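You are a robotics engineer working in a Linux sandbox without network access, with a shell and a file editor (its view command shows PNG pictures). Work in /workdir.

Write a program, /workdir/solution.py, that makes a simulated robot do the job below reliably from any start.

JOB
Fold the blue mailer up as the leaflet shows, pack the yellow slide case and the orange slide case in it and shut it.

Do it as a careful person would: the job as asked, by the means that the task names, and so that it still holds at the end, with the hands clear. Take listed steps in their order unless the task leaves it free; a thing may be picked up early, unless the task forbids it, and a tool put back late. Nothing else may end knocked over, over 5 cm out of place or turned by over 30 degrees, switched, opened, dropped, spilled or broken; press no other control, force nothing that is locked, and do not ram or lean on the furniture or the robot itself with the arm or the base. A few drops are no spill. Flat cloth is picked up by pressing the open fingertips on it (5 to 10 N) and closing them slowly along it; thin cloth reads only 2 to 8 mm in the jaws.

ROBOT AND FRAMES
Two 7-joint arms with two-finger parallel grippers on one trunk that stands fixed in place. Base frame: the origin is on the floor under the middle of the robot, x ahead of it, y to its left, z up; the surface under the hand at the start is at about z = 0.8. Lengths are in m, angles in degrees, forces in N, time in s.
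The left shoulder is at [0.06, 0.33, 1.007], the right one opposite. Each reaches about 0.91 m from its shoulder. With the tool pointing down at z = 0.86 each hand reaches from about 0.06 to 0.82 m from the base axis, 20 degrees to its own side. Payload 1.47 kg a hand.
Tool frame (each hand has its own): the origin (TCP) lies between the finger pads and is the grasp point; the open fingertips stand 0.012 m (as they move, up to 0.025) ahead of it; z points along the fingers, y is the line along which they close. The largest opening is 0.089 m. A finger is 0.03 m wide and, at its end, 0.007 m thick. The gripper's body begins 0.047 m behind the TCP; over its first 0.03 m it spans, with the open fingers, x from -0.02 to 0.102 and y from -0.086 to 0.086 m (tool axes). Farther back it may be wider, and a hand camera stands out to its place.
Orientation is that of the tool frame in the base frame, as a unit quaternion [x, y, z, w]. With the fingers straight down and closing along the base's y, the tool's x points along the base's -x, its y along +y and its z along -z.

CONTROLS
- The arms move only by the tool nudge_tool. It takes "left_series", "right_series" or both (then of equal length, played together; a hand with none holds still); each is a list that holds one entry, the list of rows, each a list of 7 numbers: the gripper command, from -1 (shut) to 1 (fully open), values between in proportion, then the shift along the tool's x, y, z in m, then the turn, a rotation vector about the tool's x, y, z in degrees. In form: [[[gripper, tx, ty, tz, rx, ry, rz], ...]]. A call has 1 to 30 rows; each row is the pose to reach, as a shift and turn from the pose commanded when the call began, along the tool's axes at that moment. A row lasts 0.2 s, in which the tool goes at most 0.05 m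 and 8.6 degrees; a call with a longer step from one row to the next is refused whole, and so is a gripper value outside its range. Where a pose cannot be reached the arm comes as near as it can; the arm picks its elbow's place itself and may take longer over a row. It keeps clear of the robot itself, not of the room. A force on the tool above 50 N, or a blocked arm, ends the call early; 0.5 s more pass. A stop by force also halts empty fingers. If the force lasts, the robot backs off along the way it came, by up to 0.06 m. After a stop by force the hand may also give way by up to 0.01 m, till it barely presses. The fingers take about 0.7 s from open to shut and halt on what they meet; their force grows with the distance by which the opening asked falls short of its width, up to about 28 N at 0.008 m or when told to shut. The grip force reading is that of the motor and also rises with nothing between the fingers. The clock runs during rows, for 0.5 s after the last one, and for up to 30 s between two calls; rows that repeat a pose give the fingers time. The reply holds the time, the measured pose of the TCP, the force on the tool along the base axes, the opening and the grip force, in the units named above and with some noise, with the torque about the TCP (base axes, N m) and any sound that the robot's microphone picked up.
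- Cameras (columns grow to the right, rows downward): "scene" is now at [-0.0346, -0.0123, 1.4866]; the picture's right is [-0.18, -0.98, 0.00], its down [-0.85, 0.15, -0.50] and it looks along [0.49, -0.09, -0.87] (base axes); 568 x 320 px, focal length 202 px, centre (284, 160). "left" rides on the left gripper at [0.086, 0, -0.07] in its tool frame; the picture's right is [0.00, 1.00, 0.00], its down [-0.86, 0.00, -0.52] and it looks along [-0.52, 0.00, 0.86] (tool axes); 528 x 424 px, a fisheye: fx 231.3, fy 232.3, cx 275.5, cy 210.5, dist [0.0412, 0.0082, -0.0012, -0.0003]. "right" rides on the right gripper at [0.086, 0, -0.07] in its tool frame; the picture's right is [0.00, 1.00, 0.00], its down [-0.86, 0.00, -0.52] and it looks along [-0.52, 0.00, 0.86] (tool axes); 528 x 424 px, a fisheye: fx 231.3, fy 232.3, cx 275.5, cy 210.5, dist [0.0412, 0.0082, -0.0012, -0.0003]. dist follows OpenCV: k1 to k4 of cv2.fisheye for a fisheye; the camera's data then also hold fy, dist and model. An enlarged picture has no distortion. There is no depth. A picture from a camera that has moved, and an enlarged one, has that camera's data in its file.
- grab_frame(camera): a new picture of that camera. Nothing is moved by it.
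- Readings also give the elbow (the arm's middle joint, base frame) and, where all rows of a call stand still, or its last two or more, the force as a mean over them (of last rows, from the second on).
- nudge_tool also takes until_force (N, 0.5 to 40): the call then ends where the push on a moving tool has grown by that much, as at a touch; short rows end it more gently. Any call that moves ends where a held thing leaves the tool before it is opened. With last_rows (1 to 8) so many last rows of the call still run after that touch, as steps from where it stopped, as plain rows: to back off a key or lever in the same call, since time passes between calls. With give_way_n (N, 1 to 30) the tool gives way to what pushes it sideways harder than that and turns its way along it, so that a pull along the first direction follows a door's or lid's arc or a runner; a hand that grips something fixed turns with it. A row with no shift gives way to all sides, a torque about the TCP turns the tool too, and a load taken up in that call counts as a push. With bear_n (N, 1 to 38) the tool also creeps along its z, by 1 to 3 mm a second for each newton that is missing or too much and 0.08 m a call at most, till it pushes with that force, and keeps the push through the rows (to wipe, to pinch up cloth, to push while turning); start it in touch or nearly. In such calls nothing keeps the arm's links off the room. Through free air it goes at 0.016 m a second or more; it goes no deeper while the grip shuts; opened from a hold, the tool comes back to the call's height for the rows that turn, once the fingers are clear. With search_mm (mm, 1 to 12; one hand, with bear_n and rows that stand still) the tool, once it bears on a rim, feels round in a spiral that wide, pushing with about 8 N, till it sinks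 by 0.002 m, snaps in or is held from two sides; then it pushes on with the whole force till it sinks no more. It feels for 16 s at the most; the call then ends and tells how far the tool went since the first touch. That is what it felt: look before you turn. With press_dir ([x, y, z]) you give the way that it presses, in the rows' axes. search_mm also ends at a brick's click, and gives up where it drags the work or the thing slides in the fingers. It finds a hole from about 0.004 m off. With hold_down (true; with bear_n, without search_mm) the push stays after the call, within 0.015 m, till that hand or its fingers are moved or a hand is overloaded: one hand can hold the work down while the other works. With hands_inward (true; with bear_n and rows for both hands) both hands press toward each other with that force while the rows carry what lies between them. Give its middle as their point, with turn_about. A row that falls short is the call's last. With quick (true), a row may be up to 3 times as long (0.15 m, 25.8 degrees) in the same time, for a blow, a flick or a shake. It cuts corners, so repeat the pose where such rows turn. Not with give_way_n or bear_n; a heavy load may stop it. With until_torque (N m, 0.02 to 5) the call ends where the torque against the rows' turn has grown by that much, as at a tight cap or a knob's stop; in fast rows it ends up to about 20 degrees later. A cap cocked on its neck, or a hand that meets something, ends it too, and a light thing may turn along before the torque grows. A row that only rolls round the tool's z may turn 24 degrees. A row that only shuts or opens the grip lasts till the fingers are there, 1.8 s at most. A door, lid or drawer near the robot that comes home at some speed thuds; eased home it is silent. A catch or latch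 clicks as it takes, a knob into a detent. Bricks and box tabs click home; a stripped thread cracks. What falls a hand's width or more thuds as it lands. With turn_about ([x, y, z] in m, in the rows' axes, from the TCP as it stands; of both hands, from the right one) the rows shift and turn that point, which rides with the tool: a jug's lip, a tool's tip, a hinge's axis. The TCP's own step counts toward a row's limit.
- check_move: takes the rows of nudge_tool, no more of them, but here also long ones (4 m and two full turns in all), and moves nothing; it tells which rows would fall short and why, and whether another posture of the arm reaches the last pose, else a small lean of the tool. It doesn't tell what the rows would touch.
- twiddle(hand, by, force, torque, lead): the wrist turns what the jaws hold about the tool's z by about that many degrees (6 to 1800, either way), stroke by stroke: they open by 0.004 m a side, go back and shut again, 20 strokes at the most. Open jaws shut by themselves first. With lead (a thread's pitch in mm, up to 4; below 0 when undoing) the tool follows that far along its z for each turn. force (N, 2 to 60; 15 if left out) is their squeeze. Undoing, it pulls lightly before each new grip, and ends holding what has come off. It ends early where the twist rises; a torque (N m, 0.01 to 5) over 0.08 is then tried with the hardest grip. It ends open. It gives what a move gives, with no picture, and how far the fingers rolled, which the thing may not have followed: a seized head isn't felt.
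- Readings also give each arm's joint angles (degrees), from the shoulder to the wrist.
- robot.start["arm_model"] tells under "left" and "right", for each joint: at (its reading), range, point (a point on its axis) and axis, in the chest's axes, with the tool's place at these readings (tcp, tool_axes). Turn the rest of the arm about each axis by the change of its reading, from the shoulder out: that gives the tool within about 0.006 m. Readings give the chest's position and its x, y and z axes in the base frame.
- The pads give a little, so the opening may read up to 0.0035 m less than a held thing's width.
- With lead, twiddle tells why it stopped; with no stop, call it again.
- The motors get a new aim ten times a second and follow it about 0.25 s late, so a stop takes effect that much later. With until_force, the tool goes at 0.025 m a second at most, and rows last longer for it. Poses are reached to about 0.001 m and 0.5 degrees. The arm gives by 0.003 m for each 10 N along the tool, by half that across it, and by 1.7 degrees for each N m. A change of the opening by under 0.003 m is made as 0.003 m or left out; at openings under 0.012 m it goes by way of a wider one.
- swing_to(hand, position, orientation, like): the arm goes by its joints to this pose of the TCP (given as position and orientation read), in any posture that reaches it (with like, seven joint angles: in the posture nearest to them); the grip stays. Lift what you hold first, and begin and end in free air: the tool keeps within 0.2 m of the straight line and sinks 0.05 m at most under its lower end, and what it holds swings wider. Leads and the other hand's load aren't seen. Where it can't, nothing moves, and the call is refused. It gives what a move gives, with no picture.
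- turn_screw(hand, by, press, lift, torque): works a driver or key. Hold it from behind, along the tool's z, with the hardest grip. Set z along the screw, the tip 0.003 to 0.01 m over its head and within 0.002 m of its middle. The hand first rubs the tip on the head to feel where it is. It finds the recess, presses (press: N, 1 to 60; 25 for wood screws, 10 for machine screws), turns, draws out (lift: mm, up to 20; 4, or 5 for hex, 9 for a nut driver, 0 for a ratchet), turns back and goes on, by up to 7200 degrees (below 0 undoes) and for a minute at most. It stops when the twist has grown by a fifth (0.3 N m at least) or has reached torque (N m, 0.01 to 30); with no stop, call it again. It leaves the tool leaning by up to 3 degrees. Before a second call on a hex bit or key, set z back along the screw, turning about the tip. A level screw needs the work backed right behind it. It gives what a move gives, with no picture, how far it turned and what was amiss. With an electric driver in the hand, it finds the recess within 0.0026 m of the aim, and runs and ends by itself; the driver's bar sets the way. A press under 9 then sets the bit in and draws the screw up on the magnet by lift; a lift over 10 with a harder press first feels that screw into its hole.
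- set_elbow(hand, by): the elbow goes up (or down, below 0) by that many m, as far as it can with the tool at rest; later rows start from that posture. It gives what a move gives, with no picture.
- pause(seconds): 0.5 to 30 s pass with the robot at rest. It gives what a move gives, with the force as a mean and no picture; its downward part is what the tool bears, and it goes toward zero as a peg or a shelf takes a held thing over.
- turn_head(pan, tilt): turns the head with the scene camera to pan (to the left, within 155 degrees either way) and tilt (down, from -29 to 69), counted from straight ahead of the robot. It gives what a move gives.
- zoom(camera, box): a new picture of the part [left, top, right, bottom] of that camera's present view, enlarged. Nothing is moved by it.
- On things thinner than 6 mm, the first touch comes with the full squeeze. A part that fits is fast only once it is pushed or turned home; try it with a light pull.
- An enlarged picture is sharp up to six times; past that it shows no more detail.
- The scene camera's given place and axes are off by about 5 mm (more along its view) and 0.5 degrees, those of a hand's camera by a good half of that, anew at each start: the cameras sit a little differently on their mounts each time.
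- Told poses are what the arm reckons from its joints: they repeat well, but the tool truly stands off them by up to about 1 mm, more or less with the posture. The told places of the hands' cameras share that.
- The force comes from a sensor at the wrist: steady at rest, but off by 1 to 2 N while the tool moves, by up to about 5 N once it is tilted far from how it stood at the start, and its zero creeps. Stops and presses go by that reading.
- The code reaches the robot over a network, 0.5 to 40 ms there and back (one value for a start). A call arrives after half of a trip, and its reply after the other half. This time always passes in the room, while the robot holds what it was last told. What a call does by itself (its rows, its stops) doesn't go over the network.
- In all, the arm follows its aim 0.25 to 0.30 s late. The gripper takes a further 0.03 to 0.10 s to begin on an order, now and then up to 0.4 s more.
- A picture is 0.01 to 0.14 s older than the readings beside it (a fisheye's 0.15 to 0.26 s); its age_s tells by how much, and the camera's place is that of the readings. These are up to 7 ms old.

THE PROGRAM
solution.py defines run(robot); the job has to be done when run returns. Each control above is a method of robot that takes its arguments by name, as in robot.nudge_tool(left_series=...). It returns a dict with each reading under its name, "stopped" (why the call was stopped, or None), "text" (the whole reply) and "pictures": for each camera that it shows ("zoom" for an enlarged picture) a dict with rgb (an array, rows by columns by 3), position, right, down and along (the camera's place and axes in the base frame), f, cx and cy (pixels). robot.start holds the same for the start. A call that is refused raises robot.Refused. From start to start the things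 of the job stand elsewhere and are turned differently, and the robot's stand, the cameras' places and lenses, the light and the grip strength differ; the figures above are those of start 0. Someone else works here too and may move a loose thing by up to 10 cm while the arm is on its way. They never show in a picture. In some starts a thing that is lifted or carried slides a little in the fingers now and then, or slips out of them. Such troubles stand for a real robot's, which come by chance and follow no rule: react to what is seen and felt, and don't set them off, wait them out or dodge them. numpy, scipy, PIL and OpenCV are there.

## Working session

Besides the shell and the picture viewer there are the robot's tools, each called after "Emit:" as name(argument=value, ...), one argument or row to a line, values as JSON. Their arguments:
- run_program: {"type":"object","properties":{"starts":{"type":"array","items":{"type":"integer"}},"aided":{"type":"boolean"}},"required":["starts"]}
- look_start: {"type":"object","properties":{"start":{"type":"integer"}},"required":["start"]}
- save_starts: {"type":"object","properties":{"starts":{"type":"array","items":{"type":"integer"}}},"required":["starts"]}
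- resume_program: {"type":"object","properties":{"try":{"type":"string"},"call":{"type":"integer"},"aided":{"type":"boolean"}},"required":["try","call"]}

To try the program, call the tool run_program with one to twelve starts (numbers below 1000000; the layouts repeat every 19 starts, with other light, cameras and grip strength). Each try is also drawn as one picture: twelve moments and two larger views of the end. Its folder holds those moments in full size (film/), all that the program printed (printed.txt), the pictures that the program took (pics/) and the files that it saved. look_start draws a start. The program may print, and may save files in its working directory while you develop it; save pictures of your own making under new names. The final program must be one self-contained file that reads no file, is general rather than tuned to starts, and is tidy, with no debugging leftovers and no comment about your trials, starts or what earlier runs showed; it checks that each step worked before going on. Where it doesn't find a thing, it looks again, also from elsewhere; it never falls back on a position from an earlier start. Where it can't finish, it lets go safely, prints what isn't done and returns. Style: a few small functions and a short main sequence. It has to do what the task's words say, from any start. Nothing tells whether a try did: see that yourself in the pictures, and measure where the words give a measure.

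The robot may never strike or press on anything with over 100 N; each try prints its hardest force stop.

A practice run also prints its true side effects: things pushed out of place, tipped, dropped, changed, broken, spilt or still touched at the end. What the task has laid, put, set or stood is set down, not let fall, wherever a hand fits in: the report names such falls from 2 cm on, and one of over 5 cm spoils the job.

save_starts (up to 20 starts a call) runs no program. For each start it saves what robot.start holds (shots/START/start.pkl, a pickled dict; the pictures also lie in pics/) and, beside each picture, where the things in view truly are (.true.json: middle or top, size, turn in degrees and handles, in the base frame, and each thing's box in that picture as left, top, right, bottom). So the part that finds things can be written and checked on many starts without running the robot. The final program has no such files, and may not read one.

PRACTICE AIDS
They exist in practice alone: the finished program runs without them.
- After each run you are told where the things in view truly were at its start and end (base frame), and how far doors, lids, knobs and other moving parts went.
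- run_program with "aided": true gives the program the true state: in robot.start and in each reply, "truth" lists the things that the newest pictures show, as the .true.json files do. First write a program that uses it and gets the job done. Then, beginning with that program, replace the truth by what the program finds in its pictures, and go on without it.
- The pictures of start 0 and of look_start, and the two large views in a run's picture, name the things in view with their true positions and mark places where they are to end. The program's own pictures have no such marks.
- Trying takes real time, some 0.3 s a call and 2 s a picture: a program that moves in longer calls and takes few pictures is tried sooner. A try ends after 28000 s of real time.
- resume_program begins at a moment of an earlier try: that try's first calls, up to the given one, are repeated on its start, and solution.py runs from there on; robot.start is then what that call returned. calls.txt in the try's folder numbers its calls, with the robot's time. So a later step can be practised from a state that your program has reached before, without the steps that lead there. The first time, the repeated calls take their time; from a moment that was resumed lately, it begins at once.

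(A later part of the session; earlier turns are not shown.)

Emit:
run_program(
  starts=[261,262,264,265,266,267,268,270,272,274,275,279],
  aided=false,
)

```text
start 261: the program ran to its end; ended at 766 s after 373 calls; force stops 0; side effects: none; picture: runs/072_start261/film.png
truly, at the start (base frame, m): blue mailer middle [0.32, 0.041, 0.816], turned 1.0 degrees; yellow slide case middle [0.251, -0.237, 0.824], turned 68.0 degrees; blue mailer inside top [0.32, 0.043, 0.818], turned 1.0 degrees; orange slide case middle [0.391, -0.217, 0.824], turned 1.0 degrees; blue mailer right side middle [0.419, 0.042, 0.816], turned to 0.0 degrees (shut 90.0, open 0.0); blue mailer inner wall middle [0.322, -0.11, 0.816], turned to 0.0 degrees (shut 90.0, open 0.0); mailer leaflet middle [0.58, 0.095, 0.933], turned -90.0 degrees; blue mailer right back ear middle [0.418, 0.141, 0.816], turned to 0.0 degrees (shut 90.0, open 0.0); blue mailer back wall middle [0.319, 0.14, 0.816], turned to -0.0 degrees (shut 90.0, open 0.0); packing board middle [0.32, 0.068, 0.807], turned -89.0 degrees; blue mailer wall top middle [0.322, -0.084, 0.816], turned to 0.0 degrees (shut 90.0, open 0.0); blue mailer right front ear middle [0.42, -0.06, 0.816], turned to -0.0 degrees (shut 90.0, open 0.0); blue mailer front wall middle [0.321, -0.058, 0.816], turned to -0.0 degrees (shut 90.0, open 0.0); blue mailer right lid wing middle [0.407, 0.238, 0.816], turned to 0.0 degrees (shut 90.0, open 0.0); booklet middle [0.55, -0.36, 0.803], turned -97.0 degrees; blue mailer left side middle [0.221, 0.04, 0.816], turned to 0.0 degrees (shut 90.0, open 0.0)
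truly, at the end (base frame, m): blue mailer middle [0.36, 0.036, 0.816], turned -1.0 degrees; blue mailer inside top [0.36, 0.038, 0.818], turned -1.0 degrees; blue mailer wall top middle [0.358, -0.037, 0.862], turned to 80.2 degrees (shut 90.0, open 0.0); blue mailer lid flap middle [0.358, -0.029, 0.842], turned to 88.0 degrees (shut 90.0, open 0.0); blue mailer front wall middle [0.358, -0.04, 0.839], turned to 89.4 degrees (shut 90.0, open 0.0); blue mailer inner wall middle [0.358, -0.033, 0.84], turned to 98.8 degrees (shut 90.0, open 0.0); blue mailer lid middle [0.36, 0.042, 0.861], turned to 91.8 degrees (shut 90.0, open 0.0); blue mailer back wall middle [0.361, 0.114, 0.839], turned to 88.5 degrees (shut 90.0, open 0.0); blue mailer left back ear middle [0.31, 0.111, 0.839], turned to 89.4 degrees (shut 90.0, open 0.0); blue mailer right back ear middle [0.413, 0.109, 0.839], turned to 89.4 degrees (shut 90.0, open 0.0); blue mailer left lid wing middle [0.292, 0.041, 0.844], turned to 102.2 degrees (shut 90.0, open 0.0); blue mailer right lid wing middle [0.428, 0.038, 0.844], turned to 101.7 degrees (shut 90.0, open 0.0); blue mailer left side middle [0.283, 0.038, 0.839], turned to 89.1 degrees (shut 90.0, open 0.0); blue mailer right side middle [0.437, 0.035, 0.839], turned to 89.1 degrees (shut 90.0, open 0.0); packing board middle [0.32, 0.068, 0.807], turned -89.0 degrees; mailer leaflet middle [0.58, 0.095, 0.933], turned -90.0 degrees
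truly, parts that move: blue mailer right side turns from 90 (shut) to 0 (open) degrees: 0 at the start, 0 to 142.7 on the way, 89.1 at the end; blue mailer inner wall turns from 90 (shut) to 0 (open) degrees: 0 at the start, 0 to 110.4 on the way, 98.8 at the end; blue mailer right back ear turns from 90 (shut) to 0 (open) degrees: 0 at the start, -18.8 to 147.5 on the way, 89.4 at the end; blue mailer back wall turns from 90 (shut) to 0 (open) degrees: -0 at the start, -0.1 to 90.5 on the way, 88.5 at the end; blue mailer wall top turns from 90 (shut) to 0 (open) degrees: 0 at the start, 0 to 98.1 on the way, 80.2 at the end; blue mailer right front ear turns from 90 (shut) to 0 (open) degrees: -0 at the start, -18.8 to 147.3 on the way, 89.6 at the end; blue mailer front wall turns from 90 (shut) to 0 (open) degrees: -0 at the start, -0 to 91.8 on the way, 89.4 at the end; blue mailer right lid wing turns from 90 (shut) to 0 (open) degrees: 0 at the start, 0 to 172 on the way, 101.7 at the end

start 262: the program ran to its end; ended at 806 s after 423 calls; force stops 0; side effects: none; picture: runs/072_start262/film.png
truly, at the start (base frame, m): blue mailer middle [0.33, 0.118, 0.816], turned 0.0 degrees; yellow slide case middle [0.275, -0.132, 0.824], turned 164.0 degrees; blue mailer inside top [0.33, 0.12, 0.818], turned 0.0 degrees; orange slide case middle [0.398, -0.14, 0.824], turned 0.0 degrees; blue mailer right back ear middle [0.429, 0.217, 0.816], turned to 0.0 degrees (shut 90.0, open 0.0); blue mailer back wall middle [0.33, 0.218, 0.816], turned to -0.0 degrees (shut 90.0, open 0.0); blue mailer right lid wing middle [0.419, 0.314, 0.816], turned to 0.0 degrees (shut 90.0, open 0.0); blue mailer lid middle [0.33, 0.312, 0.816],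 turned to 0.0 degrees (shut 90.0, open 0.0); blue mailer right side middle [0.429, 0.118, 0.816], turned to 0.0 degrees (shut 90.0, open 0.0); mailer leaflet middle [0.595, 0.146, 0.933], turned -90.0 degrees; packing board middle [0.33, 0.145, 0.807], turned -90.0 degrees; blue mailer inner wall middle [0.33, -0.032, 0.816], turned to 0.0 degrees (shut 90.0, open 0.0); blue mailer left back ear middle [0.231, 0.217, 0.816], turned to 0.0 degrees (shut 90.0, open 0.0); blue mailer left lid wing middle [0.241, 0.314, 0.816], turned to 0.0 degrees (shut 90.0, open 0.0); blue mailer lid flap middle [0.33, 0.401, 0.816], turned to 0.0 degrees (shut 90.0, open 0.0); blue mailer wall top middle [0.33, -0.007, 0.816], turned to 0.0 degrees (shut 90.0, open 0.0)
truly, at the end (base frame, m): blue mailer middle [0.362, 0.126, 0.816], turned -2.0 degrees; blue mailer inside top [0.362, 0.128, 0.818], turned -2.0 degrees; blue mailer wall top middle [0.359, 0.053, 0.862], turned to 82.5 degrees (shut 90.0, open 0.0); blue mailer front wall middle [0.359, 0.05, 0.839], turned to 89.4 degrees (shut 90.0, open 0.0); blue mailer inner wall middle [0.359, 0.057, 0.84], turned to 96.5 degrees (shut 90.0, open 0.0); blue mailer lid flap middle [0.36, 0.061, 0.837], turned to 84.6 degrees (shut 90.0, open 0.0); blue mailer lid middle [0.363, 0.133, 0.858], turned to 95.0 degrees (shut 90.0, open 0.0); blue mailer back wall middle [0.366, 0.204, 0.839], turned to 87.4 degrees (shut 90.0, open 0.0); blue mailer left back ear middle [0.315, 0.202, 0.839], turned to 89.4 degrees (shut 90.0, open 0.0); blue mailer right back ear middle [0.417, 0.198, 0.839], turned to 89.4 degrees (shut 90.0, open 0.0); blue mailer right lid wing middle [0.431, 0.128, 0.842], turned to 102.5 degrees (shut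 90.0, open 0.0); blue mailer left lid wing middle [0.294, 0.134, 0.842], turned to 102.3 degrees (shut 90.0, open 0.0); blue mailer right side middle [0.439, 0.123, 0.839], turned to 90.1 degrees (shut 90.0, open 0.0); blue mailer left side middle [0.286, 0.13, 0.839], turned to 90.1 degrees (shut 90.0, open 0.0); packing board middle [0.33, 0.145, 0.807], turned -90.0 degrees; mailer leaflet middle [0.595, 0.146, 0.933], turned -90.0 degrees
truly, parts that move: blue mailer right back ear turns from 90 (shut) to 0 (open) degrees: 0 at the start, -26.9 to 149.2 on the way, 89.4 at the end; blue mailer back wall turns from 90 (shut) to 0 (open) degrees: -0 at the start, -0.1 to 90.6 on the way, 87.4 at the end; blue mailer right lid wing turns from 90 (shut) to 0 (open) degrees: 0 at the start, 0 to 172 on the way, 102.5 at the end; blue mailer lid turns from 90 (shut) to 0 (open) degrees: 0 at the start, 0 to 95 on the way, 95 at the end; blue mailer right side turns from 90 (shut) to 0 (open) degrees: 0 at the start, 0 to 145.7 on the way, 90.1 at the end; blue mailer inner wall turns from 90 (shut) to 0 (open) degrees: 0 at the start, 0 to 110.9 on the way, 96.5 at the end; blue mailer left back ear turns from 90 (shut) to 0 (open) degrees: 0 at the start, -27.9 to 148.8 on the way, 89.4 at the end; blue mailer left lid wing turns from 90 (shut) to 0 (open) degrees: 0 at the start, 0 to 172 on the way, 102.3 at the end

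start 264: the program ran to its end; ended at 737 s after 365 calls; force stops 0; side effects: none; picture: runs/072_start264/film.png
truly, at the start (base frame, m): blue mailer middle [0.319, 0.107, 0.816], turned 0.0 degrees; yellow slide case middle [0.249, -0.151, 0.824], turned 0.0 degrees; blue mailer inside top [0.319, 0.109, 0.818], turned 0.0 degrees; orange slide case middle [0.352, -0.203, 0.824], turned 96.0 degrees; mailer leaflet middle [0.58, 0.145, 0.933], turned -90.0 degrees; blue mailer right back ear middle [0.418, 0.205, 0.816], turned to 0.0 degrees (shut 90.0, open 0.0); blue mailer back wall middle [0.319, 0.206, 0.816], turned to -0.0 degrees (shut 90.0, open 0.0); blue mailer right side middle [0.418, 0.106, 0.816], turned to 0.0 degrees (shut 90.0, open 0.0); blue mailer right lid wing middle [0.409, 0.303, 0.816], turned to 0.0 degrees (shut 90.0, open 0.0); blue mailer lid middle [0.319, 0.3, 0.816], turned to 0.0 degrees (shut 90.0, open 0.0); packing board middle [0.319, 0.134, 0.807], turned -90.0 degrees; blue mailer left back ear middle [0.22, 0.206, 0.816], turned to 0.0 degrees (shut 90.0, open 0.0); blue mailer right front ear middle [0.417, 0.005, 0.816], turned to -0.0 degrees (shut 90.0, open 0.0); blue mailer lid flap middle [0.32, 0.39, 0.816], turned to 0.0 degrees (shut 90.0, open 0.0); blue mailer left lid wing middle [0.23, 0.304, 0.816], turned to 0.0 degrees (shut 90.0, open 0.0); blue mailer left side middle [0.219, 0.107, 0.816], turned to 0.0 degrees (shut 90.0, open 0.0)
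truly, at the end (base frame, m): blue mailer middle [0.361, 0.105, 0.816], turned -1.0 degrees; blue mailer inside top [0.361, 0.107, 0.818], turned -1.0 degrees; blue mailer wall top middle [0.36, 0.032, 0.862], turned to 83.5 degrees (shut 90.0, open 0.0); blue mailer front wall middle [0.36, 0.029, 0.839], turned to 89.4 degrees (shut 90.0, open 0.0); blue mailer inner wall middle [0.36, 0.036, 0.84], turned to 95.5 degrees (shut 90.0, open 0.0); blue mailer lid flap middle [0.36, 0.04, 0.839], turned to 85.4 degrees (shut 90.0, open 0.0); blue mailer lid middle [0.361, 0.112, 0.859], turned to 94.2 degrees (shut 90.0, open 0.0); blue mailer back wall middle [0.362, 0.183, 0.839], turned to 87.4 degrees (shut 90.0, open 0.0); blue mailer left back ear middle [0.311, 0.18, 0.839], turned to 89.4 degrees (shut 90.0, open 0.0); blue mailer right back ear middle [0.413, 0.178, 0.839], turned to 89.4 degrees (shut 90.0, open 0.0); blue mailer right lid wing middle [0.43, 0.109, 0.843], turned to 102.4 degrees (shut 90.0, open 0.0); blue mailer left lid wing middle [0.293, 0.111, 0.843], turned to 102.3 degrees (shut 90.0, open 0.0); blue mailer right side middle [0.438, 0.104, 0.839], turned to 89.8 degrees (shut 90.0, open 0.0); blue mailer left side middle [0.285, 0.107, 0.839], turned to 89.9 degrees (shut 90.0, open 0.0); packing board middle [0.319, 0.134, 0.807], turned -90.0 degrees; mailer leaflet middle [0.58, 0.145, 0.933], turned -90.0 degrees
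truly, parts that move: blue mailer right back ear turns from 90 (shut) to 0 (open) degrees: 0 at the start, -25.2 to 146.5 on the way, 89.4 at the end; blue mailer back wall turns from 90 (shut) to 0 (open) degrees: -0 at the start, -0.1 to 90.5 on the way, 87.4 at the end; blue mailer right side turns from 90 (shut) to 0 (open) degrees: 0 at the start, 0 to 145 on the way, 89.8 at the end; blue mailer right lid wing turns from 90 (shut) to 0 (open) degrees: 0 at the start, 0 to 172 on the way, 102.4 at the end; blue mailer lid turns from 90 (shut) to 0 (open) degrees: 0 at the start, 0 to 94.2 on the way, 94.2 at the end; blue mailer left back ear turns from 90 (shut) to 0 (open) degrees: 0 at the start, -24.6 to 150.7 on the way, 89.4 at the end; blue mailer right front ear turns from 90 (shut) to 0 (open) degrees: -0 at the start, -25.2 to 147.3 on the way, 89.6 at the end; blue mailer lid flap turns from 90 (shut) to 0 (open) degrees: 0 at the start, 0 to 96.7 on the way, 85.4 at the end

start 265: the program ran to its end; ended at 724 s after 360 calls; force stops 0; side effects: none; picture: runs/072_start265/film.png
truly, at the start (base frame, m): blue mailer middle [0.48, 0.168, 0.816], turned 0.0 degrees; yellow slide case middle [0.425, -0.156, 0.82], turned -180.0 degrees; blue mailer inside top [0.48, 0.17, 0.818], turned 0.0 degrees; orange slide case middle [0.542, -0.073, 0.824], turned 58.0 degrees; blue mailer left side middle [0.381, 0.168, 0.816], turned to 0.0 degrees (shut 90.0, open 0.0); blue mailer left front ear middle [0.381, 0.067, 0.816], turned to -0.0 degrees (shut 90.0, open 0.0); blue mailer left back ear middle [0.381, 0.267, 0.816], turned to 0.0 degrees (shut 90.0, open 0.0); packing board middle [0.48, 0.195, 0.807], turned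 -90.0 degrees; blue mailer front wall middle [0.48, 0.069, 0.816], turned to -0.0 degrees (shut 90.0, open 0.0); blue mailer back wall middle [0.48, 0.268, 0.816], turned to -0.0 degrees (shut 90.0, open 0.0); blue mailer inner wall middle [0.48, 0.018, 0.816], turned to 0.0 degrees (shut 90.0, open 0.0); blue mailer wall top middle [0.48, 0.043, 0.816], turned to 0.0 degrees (shut 90.0, open 0.0); blue mailer left lid wing middle [0.391, 0.365, 0.816], turned to 0.0 degrees (shut 90.0, open 0.0); blue mailer right side middle [0.579, 0.169, 0.816], turned to 0.0 degrees (shut 90.0, open 0.0); blue mailer lid middle [0.48, 0.362, 0.816], turned to 0.0 degrees (shut 90.0, open 0.0); blue mailer right front ear middle [0.579, 0.067, 0.816], turned to -0.0 degrees (shut 90.0, open 0.0)
truly, at the end (base frame, m): blue mailer middle [0.48, 0.165, 0.816], turned -1.0 degrees; blue mailer inside top [0.48, 0.167, 0.818], turned -1.0 degrees; blue mailer wall top middle [0.479, 0.092, 0.862], turned to 80.9 degrees (shut 90.0, open 0.0); blue mailer front wall middle [0.479, 0.089, 0.839], turned to 89.4 degrees (shut 90.0, open 0.0); blue mailer inner wall middle [0.479, 0.096, 0.84], turned to 98.1 degrees (shut 90.0, open 0.0); blue mailer lid flap middle [0.479, 0.1, 0.84], turned to 87.3 degrees (shut 90.0, open 0.0); blue mailer lid middle [0.48, 0.171, 0.86], turned to 92.7 degrees (shut 90.0, open 0.0); blue mailer back wall middle [0.481, 0.242, 0.839], turned to 88.8 degrees (shut 90.0, open 0.0); blue mailer left back ear middle [0.429, 0.239, 0.839], turned to 89.5 degrees (shut 90.0, open 0.0); blue mailer right back ear middle [0.532, 0.238, 0.839], turned to 89.5 degrees (shut 90.0, open 0.0); blue mailer left lid wing middle [0.411, 0.17, 0.843], turned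 to 101.7 degrees (shut 90.0, open 0.0); blue mailer right lid wing middle [0.548, 0.168, 0.843], turned to 102.7 degrees (shut 90.0, open 0.0); blue mailer left side middle [0.403, 0.166, 0.839], turned to 89.3 degrees (shut 90.0, open 0.0); blue mailer right side middle [0.556, 0.164, 0.839], turned to 89.3 degrees (shut 90.0, open 0.0); packing board middle [0.48, 0.195, 0.807], turned -90.0 degrees; mailer leaflet middle [0.738, 0.195, 0.933], turned -90.0 degrees
truly, parts that move: blue mailer left side turns from 90 (shut) to 0 (open) degrees: 0 at the start, 0 to 145.6 on the way, 89.3 at the end; blue mailer left front ear turns from 90 (shut) to 0 (open) degrees: -0 at the start, -26.7 to 150.6 on the way, 89.6 at the end; blue mailer left back ear turns from 90 (shut) to 0 (open) degrees: 0 at the start, -26.7 to 148.6 on the way, 89.5 at the end; blue mailer front wall turns from 90 (shut) to 0 (open) degrees: -0 at the start, -0 to 90.7 on the way, 89.4 at the end; blue mailer back wall turns from 90 (shut) to 0 (open) degrees: -0 at the start, -0.1 to 90.6 on the way, 88.8 at the end; blue mailer inner wall turns from 90 (shut) to 0 (open) degrees: 0 at the start, 0 to 111.1 on the way, 98.1 at the end; blue mailer wall top turns from 90 (shut) to 0 (open) degrees: 0 at the start, 0 to 98 on the way, 80.9 at the end; blue mailer left lid wing turns from 90 (shut) to 0 (open) degrees: 0 at the start, 0 to 172 on the way, 101.7 at the end

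start 266: the program ran to its end; ended at 863 s after 457 calls; force stops 0; side effects: orange slide case was let fall 2 cm into its place; picture: runs/072_start266/film.png
truly, at the start (base frame, m): blue mailer middle [0.33, 0.018, 0.816], turned 0.0 degrees; yellow slide case middle [0.262, -0.24, 0.824], turned 0.0 degrees; blue mailer inside top [0.33, 0.02, 0.818], turned 0.0 degrees; orange slide case middle [0.396, -0.299, 0.823], turned 24.0 degrees; blue mailer right side middle [0.429, 0.018, 0.816], turned to -0.0 degrees (shut 90.0, open 0.0); blue mailer right back ear middle [0.429, 0.117, 0.816], turned to 0.0 degrees (shut 90.0, open 0.0); mailer leaflet middle [0.58, 0.045, 0.933], turned -90.0 degrees; blue mailer back wall middle [0.33, 0.118, 0.816], turned to -0.0 degrees (shut 90.0, open 0.0); packing board middle [0.33, 0.045, 0.807], turned -90.0 degrees; blue mailer right front ear middle [0.429, -0.083, 0.816], turned to -0.0 degrees (shut 90.0, open 0.0); blue mailer front wall middle [0.33, -0.081, 0.816], turned to -0.0 degrees (shut 90.0, open 0.0); blue mailer left side middle [0.231, 0.018, 0.816], turned to -0.0 degrees (shut 90.0, open 0.0); blue mailer right lid wing middle [0.419, 0.215, 0.816], turned to 0.0 degrees (shut 90.0, open 0.0); blue mailer wall top middle [0.33, -0.107, 0.816], turned to 0.0 degrees (shut 90.0, open 0.0); blue mailer lid middle [0.33, 0.212, 0.816], turned to 0.0 degrees (shut 90.0, open 0.0); blue mailer left back ear middle [0.231, 0.117, 0.816], turned to 0.0 degrees (shut 90.0, open 0.0)
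truly, at the end (base frame, m): blue mailer middle [0.365, 0.063, 0.816], turned -1.0 degrees; blue mailer wall top middle [0.364, -0.01, 0.861], turned to 91.7 degrees (shut 90.0, open 0.0); blue mailer lid flap middle [0.364, -0.002, 0.855], turned to 89.6 degrees (shut 90.0, open 0.0); blue mailer front wall middle [0.364, -0.013, 0.839], turned to 89.3 degrees (shut 90.0, open 0.0); blue mailer inner wall middle [0.364, -0.006, 0.839], turned to 87.4 degrees (shut 90.0, open 0.0); blue mailer lid middle [0.365, 0.071, 0.867], turned to 88.6 degrees (shut 90.0, open 0.0); blue mailer back wall middle [0.366, 0.141, 0.839], turned to 86.8 degrees (shut 90.0, open 0.0); blue mailer left back ear middle [0.315, 0.138, 0.839], turned to 89.3 degrees (shut 90.0, open 0.0); blue mailer left lid wing middle [0.297, 0.068, 0.851], turned to 101.9 degrees (shut 90.0, open 0.0); blue mailer right back ear middle [0.417, 0.136, 0.839], turned to 89.3 degrees (shut 90.0, open 0.0); blue mailer right lid wing middle [0.434, 0.066, 0.851], turned to 101.7 degrees (shut 90.0, open 0.0); blue mailer left side middle [0.288, 0.065, 0.839], turned to 89.4 degrees (shut 90.0, open 0.0); blue mailer right side middle [0.442, 0.062, 0.839], turned to 89.4 degrees (shut 90.0, open 0.0); packing board middle [0.33, 0.045, 0.807], turned -90.0 degrees; mailer leaflet middle [0.58, 0.045, 0.933], turned -90.0 degrees; loan card middle [0.53, 0.45, 0.801], turned -180.0 degrees
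truly, parts that move: blue mailer right side turns from 90 (shut) to 0 (open) degrees: -0 at the start, -0 to 143.3 on the way, 89.4 at the end; blue mailer right back ear turns from 90 (shut) to 0 (open) degrees: 0 at the start, -20.5 to 148 on the way, 89.3 at the end; blue mailer back wall turns from 90 (shut) to 0 (open) degrees: -0 at the start, -0.1 to 90.5 on the way, 86.8 at the end; blue mailer right front ear turns from 90 (shut) to 0 (open) degrees: -0 at the start, -20.5 to 148 on the way, 89.6 at the end; blue mailer front wall turns from 90 (shut) to 0 (open) degrees: -0 at the start, -0 to 90.8 on the way, 89.3 at the end; blue mailer left side turns from 90 (shut) to 0 (open) degrees: -0 at the start, -0 to 144.5 on the way, 89.4 at the end; blue mailer right lid wing turns from 90 (shut) to 0 (open) degrees: 0 at the start, 0 to 172 on the way, 101.7 at the end; blue mailer wall top turns from 90 (shut) to 0 (open) degrees: 0 at the start, 0 to 98.5 on the way, 91.7 at the end

start 267: the program ran to its end; ended at 730 s after 366 calls; force stops 0; side effects: none; picture: runs/072_start267/film.png
truly, at the start (base frame, m): blue mailer middle [0.317, 0.115, 0.816], turned 0.0 degrees; yellow slide case middle [0.235, -0.147, 0.824], turned -84.0 degrees; blue mailer inside top [0.317, 0.117, 0.818], turned 0.0 degrees; orange slide case middle [0.385, -0.133, 0.824], turned -15.0 degrees; blue mailer inner wall middle [0.317, -0.035, 0.816], turned to 0.0 degrees (shut 90.0, open 0.0); blue mailer wall top middle [0.317, -0.01, 0.816], turned to 0.0 degrees (shut 90.0, open 0.0); blue mailer right side middle [0.416, 0.116, 0.816], turned to 0.0 degrees (shut 90.0, open 0.0); mailer leaflet middle [0.58, 0.145, 0.933], turned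 -90.0 degrees; blue mailer back wall middle [0.316, 0.215, 0.816], turned to -0.0 degrees (shut 90.0, open 0.0); blue mailer right back ear middle [0.415, 0.214, 0.816], turned to 0.0 degrees (shut 90.0, open 0.0); blue mailer front wall middle [0.317, 0.016, 0.816], turned to -0.0 degrees (shut 90.0, open 0.0); blue mailer right front ear middle [0.416, 0.014, 0.816], turned to -0.0 degrees (shut 90.0, open 0.0); packing board middle [0.317, 0.142, 0.807], turned -90.0 degrees; blue mailer left side middle [0.217, 0.115, 0.816], turned to 0.0 degrees (shut 90.0, open 0.0); blue mailer left front ear middle [0.218, 0.013, 0.816], turned to -0.0 degrees (shut 90.0, open 0.0); blue mailer left back ear middle [0.217, 0.214, 0.816], turned to 0.0 degrees (shut 90.0, open 0.0)
truly, at the end (base frame, m): blue mailer middle [0.361, 0.11, 0.816], turned 0.0 degrees; blue mailer inside top [0.361, 0.112, 0.818], turned 0.0 degrees; blue mailer wall top middle [0.361, 0.037, 0.862], turned to 80.9 degrees (shut 90.0, open 0.0); blue mailer lid flap middle [0.361, 0.045, 0.843], turned to 87.6 degrees (shut 90.0, open 0.0); blue mailer front wall middle [0.361, 0.033, 0.839], turned to 89.4 degrees (shut 90.0, open 0.0); blue mailer inner wall middle [0.361, 0.04, 0.84], turned to 98.1 degrees (shut 90.0, open 0.0); blue mailer lid middle [0.361, 0.117, 0.861], turned to 92.1 degrees (shut 90.0, open 0.0); blue mailer back wall middle [0.362, 0.188, 0.839], turned to 88.0 degrees (shut 90.0, open 0.0); blue mailer left back ear middle [0.31, 0.184, 0.839], turned to 89.4 degrees (shut 90.0, open 0.0); blue mailer right back ear middle [0.413, 0.183, 0.839], turned to 89.4 degrees (shut 90.0, open 0.0); blue mailer left lid wing middle [0.292, 0.114, 0.845], turned to 101.0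 degrees (shut 90.0, open 0.0); blue mailer right lid wing middle [0.43, 0.113, 0.845], turned to 101.9 degrees (shut 90.0, open 0.0); blue mailer left side middle [0.284, 0.111, 0.839], turned to 89.1 degrees (shut 90.0, open 0.0); blue mailer right side middle [0.438, 0.11, 0.839], turned to 89.1 degrees (shut 90.0, open 0.0); packing board middle [0.317, 0.142, 0.807], turned -90.0 degrees; mailer leaflet middle [0.58, 0.145, 0.933], turned -90.0 degrees
truly, parts that move: blue mailer inner wall turns from 90 (shut) to 0 (open) degrees: 0 at the start, 0 to 111.6 on the way, 98.1 at the end; blue mailer wall top turns from 90 (shut) to 0 (open) degrees: 0 at the start, 0 to 98.2 on the way, 80.9 at the end; blue mailer right side turns from 90 (shut) to 0 (open) degrees: 0 at the start, 0 to 145.5 on the way, 89.1 at the end; blue mailer back wall turns from 90 (shut) to 0 (open) degrees: -0 at the start, -0.1 to 90.5 on the way, 88 at the end; blue mailer right back ear turns from 90 (shut) to 0 (open) degrees: 0 at the start, -26.4 to 147.6 on the way, 89.4 at the end; blue mailer front wall turns from 90 (shut) to 0 (open) degrees: -0 at the start, -0 to 90.6 on the way, 89.4 at the end; blue mailer right front ear turns from 90 (shut) to 0 (open) degrees: -0 at the start, -26.4 to 147.1 on the way, 89.6 at the end; blue mailer left side turns from 90 (shut) to 0 (open) degrees: 0 at the start, 0 to 143.8 on the way, 89.1 at the end

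start 268: the program ran to its end; ended at 741 s after 363 calls; force stops 0; side effects: none; picture: runs/072_start268/film.png
truly, at the start (base frame, m): blue mailer middle [0.473, 0.167, 0.816], turned 0.0 degrees; yellow slide case middle [0.421, -0.11, 0.824], turned -92.0 degrees; blue mailer inside top [0.473, 0.168, 0.818], turned 0.0 degrees; orange slide case middle [0.537, -0.156, 0.822], turned 51.0 degrees; blue mailer left back ear middle [0.373, 0.265, 0.816], turned to 0.0 degrees (shut 90.0, open 0.0); blue mailer back wall middle [0.472, 0.266, 0.816], turned to -0.0 degrees (shut 90.0, open 0.0); blue mailer left side middle [0.374, 0.166, 0.816], turned to 0.0 degrees (shut 90.0, open 0.0); blue mailer left lid wing middle [0.382, 0.362, 0.816], turned to 0.0 degrees (shut 90.0, open 0.0); packing board middle [0.473, 0.193, 0.807], turned -90.0 degrees; blue mailer lid middle [0.472, 0.36, 0.816], turned to 0.0 degrees (shut 90.0, open 0.0); blue mailer right back ear middle [0.571, 0.266, 0.816], turned to 0.0 degrees (shut 90.0, open 0.0); blue mailer left front ear middle [0.374, 0.064, 0.816], turned to -0.0 degrees (shut 90.0, open 0.0); blue mailer right side middle [0.572, 0.167, 0.816], turned to 0.0 degrees (shut 90.0, open 0.0); blue mailer right lid wing middle [0.561, 0.363, 0.816], turned to 0.0 degrees (shut 90.0, open 0.0); blue mailer front wall middle [0.473, 0.067, 0.816], turned to -0.0 degrees (shut 90.0, open 0.0); blue mailer lid flap middle [0.471, 0.449, 0.816], turned to 0.0 degrees (shut 90.0, open 0.0)
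truly, at the end (base frame, m): blue mailer middle [0.473, 0.158, 0.816], turned -1.0 degrees; blue mailer inside top [0.473, 0.159, 0.818], turned -1.0 degrees; blue mailer wall top middle [0.472, 0.084, 0.862], turned to 80.2 degrees (shut 90.0, open 0.0); blue mailer lid flap middle [0.472, 0.092, 0.843], turned to 86.6 degrees (shut 90.0, open 0.0); blue mailer front wall middle [0.472, 0.081, 0.839], turned to 89.4 degrees (shut 90.0, open 0.0); blue mailer inner wall middle [0.472, 0.088, 0.84], turned to 98.8 degrees (shut 90.0, open 0.0); blue mailer lid middle [0.473, 0.165, 0.861], turned to 92.9 degrees (shut 90.0, open 0.0); blue mailer back wall middle [0.474, 0.235, 0.839], turned to 87.2 degrees (shut 90.0, open 0.0); blue mailer left back ear middle [0.422, 0.232, 0.839], turned to 89.3 degrees (shut 90.0, open 0.0); blue mailer right back ear middle [0.525, 0.23, 0.839], turned to 89.4 degrees (shut 90.0, open 0.0); blue mailer left lid wing middle [0.404, 0.163, 0.844], turned to 101.2 degrees (shut 90.0, open 0.0); blue mailer right lid wing middle [0.541, 0.161, 0.844], turned to 101.8 degrees (shut 90.0, open 0.0); blue mailer left side middle [0.396, 0.159, 0.839], turned to 89.2 degrees (shut 90.0, open 0.0); blue mailer right side middle [0.55, 0.156, 0.839], turned to 89.2 degrees (shut 90.0, open 0.0); packing board middle [0.473, 0.193, 0.807], turned -90.0 degrees; mailer leaflet middle [0.73, 0.195, 0.933], turned -90.0 degrees
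truly, parts that move: blue mailer left back ear turns from 90 (shut) to 0 (open) degrees: 0 at the start, -18.6 to 146.6 on the way, 89.3 at the end; blue mailer back wall turns from 90 (shut) to 0 (open) degrees: -0 at the start, -0.1 to 90.5 on the way, 87.2 at the end; blue mailer left side turns from 90 (shut) to 0 (open) degrees: 0 at the start, 0 to 142.6 on the way, 89.2 at the end; blue mailer left lid wing turns from 90 (shut) to 0 (open) degrees: 0 at the start, 0 to 171.5 on the way, 101.2 at the end; blue mailer lid turns from 90 (shut) to 0 (open) degrees: 0 at the start, 0 to 92.9 on the way, 92.9 at the end; blue mailer right back ear turns from 90 (shut) to 0 (open) degrees: 0 at the start, -17 to 146.9 on the way, 89.4 at the end; blue mailer left front ear turns from 90 (shut) to 0 (open) degrees: -0 at the start, -18.7 to 146.6 on the way, 89.6 at the end; blue mailer right side turns from 90 (shut) to 0 (open) degrees: 0 at the start, 0 to 142 on the way, 89.2 at the end

start 270: the program ran to its end; ended at 700 s after 345 calls; force stops 0; side effects: none; picture: runs/072_start270/film.png
truly, at the start (base frame, m): blue mailer middle [0.38, 0.168, 0.816], turned 0.0 degrees; yellow slide case middle [0.312, -0.09, 0.824], turned 0.0 degrees; blue mailer inside top [0.38, 0.17, 0.818], turned 0.0 degrees; orange slide case middle [0.431, -0.139, 0.824], turned -63.0 degrees; blue mailer inner wall middle [0.38, 0.018, 0.816], turned to 0.0 degrees (shut 90.0, open 0.0); blue mailer right front ear middle [0.479, 0.067, 0.816], turned to -0.0 degrees (shut 90.0, open 0.0); blue mailer wall top middle [0.38, 0.043, 0.816], turned to 0.0 degrees (shut 90.0, open 0.0); blue mailer front wall middle [0.38, 0.069, 0.816], turned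 to -0.0 degrees (shut 90.0, open 0.0); blue mailer left side middle [0.281, 0.168, 0.816], turned to 0.0 degrees (shut 90.0, open 0.0); blue mailer back wall middle [0.38, 0.268, 0.816], turned to -0.0 degrees (shut 90.0, open 0.0); packing board middle [0.38, 0.195, 0.807], turned -90.0 degrees; blue mailer left back ear middle [0.281, 0.267, 0.816], turned to 0.0 degrees (shut 90.0, open 0.0); booklet middle [0.6, -0.26, 0.803], turned -97.0 degrees; booklet middle [0.6, -0.26, 0.801], turned -86.0 degrees; blue mailer left front ear middle [0.281, 0.067, 0.816], turned to -0.0 degrees (shut 90.0, open 0.0); blue mailer right side middle [0.479, 0.168, 0.816], turned to 0.0 degrees (shut 90.0, open 0.0)
truly, at the end (base frame, m): blue mailer middle [0.38, 0.162, 0.816], turned 0.0 degrees; blue mailer inside top [0.38, 0.164, 0.818], turned 0.0 degrees; blue mailer wall top middle [0.38, 0.089, 0.862], turned to 80.9 degrees (shut 90.0, open 0.0); blue mailer lid flap middle [0.38, 0.097, 0.842], turned to 86.3 degrees (shut 90.0, open 0.0); blue mailer front wall middle [0.38, 0.085, 0.839], turned to 89.4 degrees (shut 90.0, open 0.0); blue mailer inner wall middle [0.38, 0.092, 0.84], turned to 98.0 degrees (shut 90.0, open 0.0); blue mailer lid middle [0.38, 0.169, 0.861], turned to 93.3 degrees (shut 90.0, open 0.0); blue mailer back wall middle [0.379, 0.24, 0.839], turned to 87.3 degrees (shut 90.0, open 0.0); blue mailer right back ear middle [0.43, 0.236, 0.839], turned to 89.4 degrees (shut 90.0, open 0.0); blue mailer left back ear middle [0.328, 0.235, 0.839], turned to 89.4 degrees (shut 90.0, open 0.0); blue mailer right lid wing middle [0.448, 0.167, 0.844], turned to 101.2 degrees (shut 90.0, open 0.0); blue mailer left lid wing middle [0.311,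 0.166, 0.844], turned to 100.9 degrees (shut 90.0, open 0.0); blue mailer right side middle [0.456, 0.163, 0.839], turned to 90.1 degrees (shut 90.0, open 0.0); blue mailer left side middle [0.303, 0.161, 0.839], turned to 89.9 degrees (shut 90.0, open 0.0); packing board middle [0.38, 0.195, 0.807], turned -90.0 degrees; mailer leaflet middle [0.63, 0.195, 0.933], turned -90.0 degrees
truly, parts that move: blue mailer inner wall turns from 90 (shut) to 0 (open) degrees: 0 at the start, 0 to 111.2 on the way, 98 at the end; blue mailer right front ear turns from 90 (shut) to 0 (open) degrees: -0 at the start, -18.5 to 148.2 on the way, 89.6 at the end; blue mailer wall top turns from 90 (shut) to 0 (open) degrees: 0 at the start, -0.2 to 98.3 on the way, 80.9 at the end; blue mailer front wall turns from 90 (shut) to 0 (open) degrees: -0 at the start, -0 to 90.7 on the way, 89.4 at the end; blue mailer left side turns from 90 (shut) to 0 (open) degrees: 0 at the start, 0 to 145.6 on the way, 89.9 at the end; blue mailer back wall turns from 90 (shut) to 0 (open) degrees: -0 at the start, -0.1 to 90.5 on the way, 87.3 at the end; blue mailer left back ear turns from 90 (shut) to 0 (open) degrees: 0 at the start, -26.8 to 146.2 on the way, 89.4 at the end; blue mailer left front ear turns from 90 (shut) to 0 (open) degrees: -0 at the start, -26.8 to 148.9 on the way, 89.6 at the end

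start 272: the program ran to its end; ended at 747 s after 368 calls; force stops 0; side effects: none; picture: runs/072_start272/film.png
truly, at the start (base frame, m): blue mailer middle [0.38, 0.218, 0.816], turned 0.0 degrees; yellow slide case middle [0.289, -0.023, 0.824], turned -89.0 degrees; blue mailer inside top [0.38, 0.22, 0.818], turned 0.0 degrees; orange slide case middle [0.426, -0.051, 0.824], turned 2.0 degrees; blue mailer back wall middle [0.38, 0.318, 0.816], turned to -0.0 degrees (shut 90.0, open 0.0); packing board middle [0.38, 0.245, 0.807], turned -90.0 degrees; blue mailer left side middle [0.281, 0.218, 0.816], turned to 0.0 degrees (shut 90.0, open 0.0); blue mailer left back ear middle [0.281, 0.317, 0.816], turned to 0.0 degrees (shut 90.0, open 0.0); blue mailer right side middle [0.479, 0.218, 0.816], turned to 0.0 degrees (shut 90.0, open 0.0); blue mailer right back ear middle [0.479, 0.317, 0.816], turned to 0.0 degrees (shut 90.0, open 0.0); blue mailer lid middle [0.38, 0.412, 0.816], turned to 0.0 degrees (shut 90.0, open 0.0); blue mailer front wall middle [0.38, 0.119, 0.816], turned to -0.0 degrees (shut 90.0, open 0.0); blue mailer inner wall middle [0.38, 0.068, 0.816], turned to 0.0 degrees (shut 90.0, open 0.0); blue mailer left lid wing middle [0.291, 0.415, 0.816], turned to 0.0 degrees (shut 90.0, open 0.0); mailer leaflet middle [0.63, 0.245, 0.933], turned -90.0 degrees; blue mailer wall top middle [0.38, 0.093, 0.816], turned to 0.0 degrees (shut 90.0, open 0.0)
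truly, at the end (base frame, m): blue mailer middle [0.382, 0.214, 0.816], turned -2.0 degrees; blue mailer inside top [0.382, 0.216, 0.818], turned -2.0 degrees; blue mailer wall top middle [0.38, 0.14, 0.862], turned to 81.0 degrees (shut 90.0, open 0.0); blue mailer lid flap middle [0.38, 0.149, 0.842], turned to 86.3 degrees (shut 90.0, open 0.0); blue mailer front wall middle [0.38, 0.137, 0.839], turned to 89.4 degrees (shut 90.0, open 0.0); blue mailer inner wall middle [0.38, 0.144, 0.84], turned to 98.0 degrees (shut 90.0, open 0.0); blue mailer lid middle [0.382, 0.221, 0.861], turned to 93.2 degrees (shut 90.0, open 0.0); blue mailer back wall middle [0.384, 0.292, 0.839], turned to 87.3 degrees (shut 90.0, open 0.0); blue mailer left back ear middle [0.333, 0.289, 0.839], turned to 89.4 degrees (shut 90.0, open 0.0); blue mailer right back ear middle [0.436, 0.286, 0.839], turned to 89.4 degrees (shut 90.0, open 0.0); blue mailer left lid wing middle [0.314, 0.22, 0.844], turned to 101.7 degrees (shut 90.0, open 0.0); blue mailer right lid wing middle [0.451, 0.216, 0.844], turned to 101.8 degrees (shut 90.0, open 0.0); blue mailer left side middle [0.305, 0.216, 0.839], turned to 89.2 degrees (shut 90.0, open 0.0); blue mailer right side middle [0.459, 0.212, 0.839], turned to 89.2 degrees (shut 90.0, open 0.0); packing board middle [0.38, 0.245, 0.807], turned -90.0 degrees; mailer leaflet middle [0.63, 0.245, 0.933], turned -90.0 degrees
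truly, parts that move: blue mailer back wall turns from 90 (shut) to 0 (open) degrees: -0 at the start, -0.1 to 90.6 on the way, 87.3 at the end; blue mailer left side turns from 90 (shut) to 0 (open) degrees: 0 at the start, 0 to 140.5 on the way, 89.2 at the end; blue mailer left back ear turns from 90 (shut) to 0 (open) degrees: 0 at the start, -12.8 to 149 on the way, 89.4 at the end; blue mailer right side turns from 90 (shut) to 0 (open) degrees: 0 at the start, 0 to 144.1 on the way, 89.2 at the end; blue mailer right back ear turns from 90 (shut) to 0 (open) degrees: 0 at the start, -22.6 to 145.8 on the way, 89.4 at the end; blue mailer lid turns from 90 (shut) to 0 (open) degrees: 0 at the start, 0 to 93.2 on the way, 93.2 at the end; blue mailer front wall turns from 90 (shut) to 0 (open) degrees: -0 at the start, -0 to 91.6 on the way, 89.4 at the end; blue mailer inner wall turns from 90 (shut) to 0 (open) degrees: 0 at the start, 0 to 110.6 on the way, 98 at the end

start 274: the program ran to its end; ended at 733 s after 367 calls; force stops 0; side effects: none; picture: runs/072_start274/film.png
truly, at the start (base frame, m): blue mailer middle [0.38, 0.118, 0.816], turned 0.0 degrees; yellow slide case middle [0.333, -0.092, 0.824], turned -1.0 degrees; blue mailer inside top [0.38, 0.12, 0.818], turned 0.0 degrees; orange slide case middle [0.446, -0.172, 0.824], turned -172.0 degrees; blue mailer inner wall middle [0.38, -0.032, 0.816], turned to 0.0 degrees (shut 90.0, open 0.0); blue mailer back wall middle [0.38, 0.218, 0.816], turned to -0.0 degrees (shut 90.0, open 0.0); packing board middle [0.38, 0.145, 0.807], turned -90.0 degrees; blue mailer left side middle [0.281, 0.118, 0.816], turned to 0.0 degrees (shut 90.0, open 0.0); blue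 mailer wall top middle [0.38, -0.007, 0.816], turned to 0.0 degrees (shut 90.0, open 0.0); blue mailer left back ear middle [0.281, 0.217, 0.816], turned to 0.0 degrees (shut 90.0, open 0.0); blue mailer right side middle [0.479, 0.118, 0.816], turned to 0.0 degrees (shut 90.0, open 0.0); blue mailer front wall middle [0.38, 0.019, 0.816], turned to -0.0 degrees (shut 90.0, open 0.0); blue mailer right back ear middle [0.479, 0.217, 0.816], turned to 0.0 degrees (shut 90.0, open 0.0); blue mailer left front ear middle [0.281, 0.017, 0.816], turned to -0.0 degrees (shut 90.0, open 0.0); blue mailer lid middle [0.38, 0.312, 0.816], turned to 0.0 degrees (shut 90.0, open 0.0); blue mailer right front ear middle [0.479, 0.017, 0.816], turned to -0.0 degrees (shut 90.0, open 0.0)
truly, at the end (base frame, m): blue mailer middle [0.381, 0.136, 0.816], turned -1.0 degrees; blue mailer inside top [0.381, 0.137, 0.818], turned -1.0 degrees; blue mailer wall top middle [0.38, 0.062, 0.862], turned to 80.3 degrees (shut 90.0, open 0.0); blue mailer lid flap middle [0.38, 0.07, 0.842], turned to 86.3 degrees (shut 90.0, open 0.0); blue mailer front wall middle [0.38, 0.059, 0.839], turned to 89.4 degrees (shut 90.0, open 0.0); blue mailer inner wall middle [0.38, 0.066, 0.84], turned to 98.7 degrees (shut 90.0, open 0.0); blue mailer lid middle [0.381, 0.143, 0.861], turned to 93.3 degrees (shut 90.0, open 0.0); blue mailer back wall middle [0.382, 0.213, 0.839], turned to 87.3 degrees (shut 90.0, open 0.0); blue mailer left back ear middle [0.331, 0.21, 0.839], turned to 89.4 degrees (shut 90.0, open 0.0); blue mailer right back ear middle [0.433, 0.208, 0.839], turned to 89.4 degrees (shut 90.0, open 0.0); blue mailer right lid wing middle [0.45, 0.139, 0.844], turned to 101.4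 degrees (shut 90.0, open 0.0); blue mailer left lid wing middle [0.313, 0.141, 0.844], turned to 100.9 degrees (shut 90.0, open 0.0); blue mailer right side middle [0.458, 0.135, 0.839], turned to 90.3 degrees (shut 90.0, open 0.0); blue mailer left side middle [0.305, 0.136, 0.839], turned to 90.3 degrees (shut 90.0, open 0.0); packing board middle [0.38, 0.145, 0.807], turned -90.0 degrees; mailer leaflet middle [0.63, 0.145, 0.933], turned -90.0 degrees
truly, parts that move: blue mailer inner wall turns from 90 (shut) to 0 (open) degrees: 0 at the start, 0 to 110.7 on the way, 98.7 at the end; blue mailer back wall turns from 90 (shut) to 0 (open) degrees: -0 at the start, -0.1 to 90.5 on the way, 87.3 at the end; blue mailer left side turns from 90 (shut) to 0 (open) degrees: 0 at the start, 0 to 145 on the way, 90.3 at the end; blue mailer wall top turns from 90 (shut) to 0 (open) degrees: 0 at the start, 0 to 98.4 on the way, 80.3 at the end; blue mailer left back ear turns from 90 (shut) to 0 (open) degrees: 0 at the start, -25.1 to 148.2 on the way, 89.4 at the end; blue mailer right side turns from 90 (shut) to 0 (open) degrees: 0 at the start, 0 to 142.3 on the way, 90.3 at the end; blue mailer front wall turns from 90 (shut) to 0 (open) degrees: -0 at the start, -0 to 90.7 on the way, 89.4 at the end; blue mailer right back ear turns from 90 (shut) to 0 (open) degrees: 0 at the start, -17.7 to 148.8 on the way, 89.4 at the end

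start 275: the program ran to its end; ended at 718 s after 347 calls; force stops 0; side effects: none; picture: runs/072_start275/film.png
truly, at the start (base frame, m): blue mailer middle [0.38, 0.168, 0.816], turned 0.0 degrees; yellow slide case middle [0.313, -0.122, 0.824], turned 82.0 degrees; blue mailer inside top [0.38, 0.17, 0.818], turned 0.0 degrees; orange slide case middle [0.436, -0.152, 0.822], turned -19.0 degrees; blue mailer inner wall middle [0.38, 0.018, 0.816], turned to 0.0 degrees (shut 90.0, open 0.0); blue mailer wall top middle [0.38, 0.043, 0.816], turned to 0.0 degrees (shut 90.0, open 0.0); blue mailer front wall middle [0.38, 0.069, 0.816], turned to -0.0 degrees (shut 90.0, open 0.0); blue mailer right front ear middle [0.479, 0.067, 0.816], turned to -0.0 degrees (shut 90.0, open 0.0); blue mailer left front ear middle [0.281, 0.067, 0.816], turned to -0.0 degrees (shut 90.0, open 0.0); blue mailer left side middle [0.281, 0.168, 0.816], turned to 0.0 degrees (shut 90.0, open 0.0); packing board middle [0.38, 0.195, 0.807], turned -90.0 degrees; blue mailer back wall middle [0.38, 0.268, 0.816], turned to -0.0 degrees (shut 90.0, open 0.0); blue mailer right side middle [0.479, 0.168, 0.816], turned to 0.0 degrees (shut 90.0, open 0.0); blue mailer left back ear middle [0.281, 0.267, 0.816], turned to 0.0 degrees (shut 90.0, open 0.0); blue mailer right back ear middle [0.479, 0.267, 0.816], turned to 0.0 degrees (shut 90.0, open 0.0); mailer leaflet middle [0.63, 0.195, 0.933], turned -90.0 degrees
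truly, at the end (base frame, m): blue mailer middle [0.38, 0.163, 0.816], turned -1.0 degrees; blue mailer inside top [0.38, 0.164, 0.818], turned -1.0 degrees; blue mailer wall top middle [0.379, 0.089, 0.862], turned to 80.8 degrees (shut 90.0, open 0.0); blue mailer lid flap middle [0.379, 0.097, 0.843], turned to 86.6 degrees (shut 90.0, open 0.0); blue mailer front wall middle [0.379, 0.086, 0.839], turned to 89.4 degrees (shut 90.0, open 0.0); blue mailer inner wall middle [0.379, 0.093, 0.84], turned to 98.2 degrees (shut 90.0, open 0.0); blue mailer lid middle [0.38, 0.17, 0.861], turned to 92.9 degrees (shut 90.0, open 0.0); blue mailer back wall middle [0.381, 0.24, 0.839], turned to 87.2 degrees (shut 90.0, open 0.0); blue mailer left back ear middle [0.33, 0.237, 0.839], turned to 89.4 degrees (shut 90.0, open 0.0); blue mailer right back ear middle [0.432, 0.235, 0.839], turned to 89.4 degrees (shut 90.0, open 0.0); blue mailer left lid wing middle [0.311, 0.168, 0.844], turned to 99.5 degrees (shut 90.0, open 0.0); blue mailer right lid wing middle [0.449, 0.166, 0.844], turned to 101.3 degrees (shut 90.0, open 0.0); blue mailer left side middle [0.303, 0.163, 0.839], turned to 89.2 degrees (shut 90.0, open 0.0); blue mailer right side middle [0.457, 0.162, 0.839], turned to 89.2 degrees (shut 90.0, open 0.0); packing board middle [0.38, 0.195, 0.807], turned -90.0 degrees; mailer leaflet middle [0.63, 0.195, 0.933], turned -90.0 degrees
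truly, parts that move: blue mailer inner wall turns from 90 (shut) to 0 (open) degrees: 0 at the start, 0 to 111.4 on the way, 98.2 at the end; blue mailer wall top turns from 90 (shut) to 0 (open) degrees: 0 at the start, 0 to 98.1 on the way, 80.8 at the end; blue mailer front wall turns from 90 (shut) to 0 (open) degrees: -0 at the start, -0 to 90.7 on the way, 89.4 at the end; blue mailer right front ear turns from 90 (shut) to 0 (open) degrees: -0 at the start, -19.1 to 147.8 on the way, 89.6 at the end; blue mailer left front ear turns from 90 (shut) to 0 (open) degrees: -0 at the start, -23.7 to 147.7 on the way, 89.6 at the end; blue mailer left side turns from 90 (shut) to 0 (open) degrees: 0 at the start, 0 to 144.5 on the way, 89.2 at the end; blue mailer back wall turns from 90 (shut) to 0 (open) degrees: -0 at the start, -0.1 to 90.6 on the way, 87.2 at the end; blue mailer right side turns from 90 (shut) to 0 (open) degrees: 0 at the start, 0 to 142.8 on the way, 89.2 at the end

start 279: the program ran to its end; ended at 748 s after 366 calls; force stops 0; side effects: none; picture: runs/072_start279/film.png
truly, at the start (base frame, m): blue mailer middle [0.43, 0.068, 0.816], turned 0.0 degrees; yellow slide case middle [0.362, -0.19, 0.824], turned 0.0 degrees; blue mailer inside top [0.43, 0.07, 0.818], turned 0.0 degrees; orange slide case middle [0.459, -0.2, 0.824], turned -95.0 degrees; blue mailer inner wall middle [0.43, -0.082, 0.816], turned to 0.0 degrees (shut 90.0, open 0.0); blue mailer wall top middle [0.43, -0.057, 0.816], turned to 0.0 degrees (shut 90.0, open 0.0); blue mailer front wall middle [0.43, -0.031, 0.816], turned to -0.0 degrees (shut 90.0, open 0.0); blue mailer left back ear middle [0.331, 0.167, 0.816], turned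 to 0.0 degrees (shut 90.0, open 0.0); blue mailer back wall middle [0.43, 0.168, 0.816], turned to -0.0 degrees (shut 90.0, open 0.0); blue mailer left side middle [0.331, 0.068, 0.816], turned to 0.0 degrees (shut 90.0, open 0.0); blue mailer left front ear middle [0.331, -0.033, 0.816], turned to -0.0 degrees (shut 90.0, open 0.0); blue mailer right front ear middle [0.529, -0.033, 0.816], turned to -0.0 degrees (shut 90.0, open 0.0); packing board middle [0.43, 0.095, 0.807], turned -90.0 degrees; blue mailer left lid wing middle [0.341, 0.265, 0.816], turned to 0.0 degrees (shut 90.0, open 0.0); blue mailer lid middle [0.43, 0.262, 0.816], turned to 0.0 degrees (shut 90.0, open 0.0); blue mailer right back ear middle [0.529, 0.167, 0.816], turned to 0.0 degrees (shut 90.0, open 0.0)
truly, at the end (base frame, m): blue mailer middle [0.43, 0.062, 0.816], turned 0.0 degrees; blue mailer inside top [0.43, 0.064, 0.818], turned 0.0 degrees; blue mailer wall top middle [0.43, -0.011, 0.862], turned to 81.6 degrees (shut 90.0, open 0.0); blue mailer lid flap middle [0.43, -0.003, 0.842], turned to 87.2 degrees (shut 90.0, open 0.0); blue mailer front wall middle [0.43, -0.014, 0.839], turned to 89.4 degrees (shut 90.0, open 0.0); blue mailer inner wall middle [0.43, -0.007, 0.84], turned to 97.4 degrees (shut 90.0, open 0.0); blue mailer lid middle [0.43, 0.069, 0.861], turned to 92.5 degrees (shut 90.0, open 0.0); blue mailer back wall middle [0.43, 0.14, 0.839], turned to 87.9 degrees (shut 90.0, open 0.0); blue mailer left back ear middle [0.378, 0.136, 0.839], turned to 89.4 degrees (shut 90.0, open 0.0); blue mailer right back ear middle [0.481, 0.136, 0.839], turned to 89.4 degrees (shut 90.0, open 0.0); blue mailer left lid wing middle [0.361, 0.066, 0.844], turned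 to 100.7 degrees (shut 90.0, open 0.0); blue mailer right lid wing middle [0.498, 0.066, 0.844], turned to 101.7 degrees (shut 90.0, open 0.0); blue mailer left side middle [0.353, 0.062, 0.839], turned to 89.1 degrees (shut 90.0, open 0.0); blue mailer right side middle [0.507, 0.063, 0.839], turned to 89.1 degrees (shut 90.0, open 0.0); packing board middle [0.43, 0.095, 0.807], turned -90.0 degrees; mailer leaflet middle [0.68, 0.095, 0.933], turned -90.0 degrees
truly, parts that move: blue mailer inner wall turns from 90 (shut) to 0 (open) degrees: 0 at the start, 0 to 110.8 on the way, 97.4 at the end; blue mailer wall top turns from 90 (shut) to 0 (open) degrees: 0 at the start, 0 to 98.1 on the way, 81.6 at the end; blue mailer front wall turns from 90 (shut) to 0 (open) degrees: -0 at the start, -0 to 91 on the way, 89.4 at the end; blue mailer left back ear turns from 90 (shut) to 0 (open) degrees: 0 at the start, -21 to 148.5 on the way, 89.4 at the end; blue mailer back wall turns from 90 (shut) to 0 (open) degrees: -0 at the start, -0.1 to 90.6 on the way, 87.9 at the end; blue mailer left side turns from 90 (shut) to 0 (open) degrees: 0 at the start, 0 to 143.5 on the way, 89.1 at the end; blue mailer left front ear turns from 90 (shut) to 0 (open) degrees: -0 at the start, -21.1 to 150.1 on the way, 89.6 at the end; blue mailer right front ear turns from 90 (shut) to 0 (open) degrees: -0 at the start, -20.6 to 148.2 on the way, 89.6 at the end
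```

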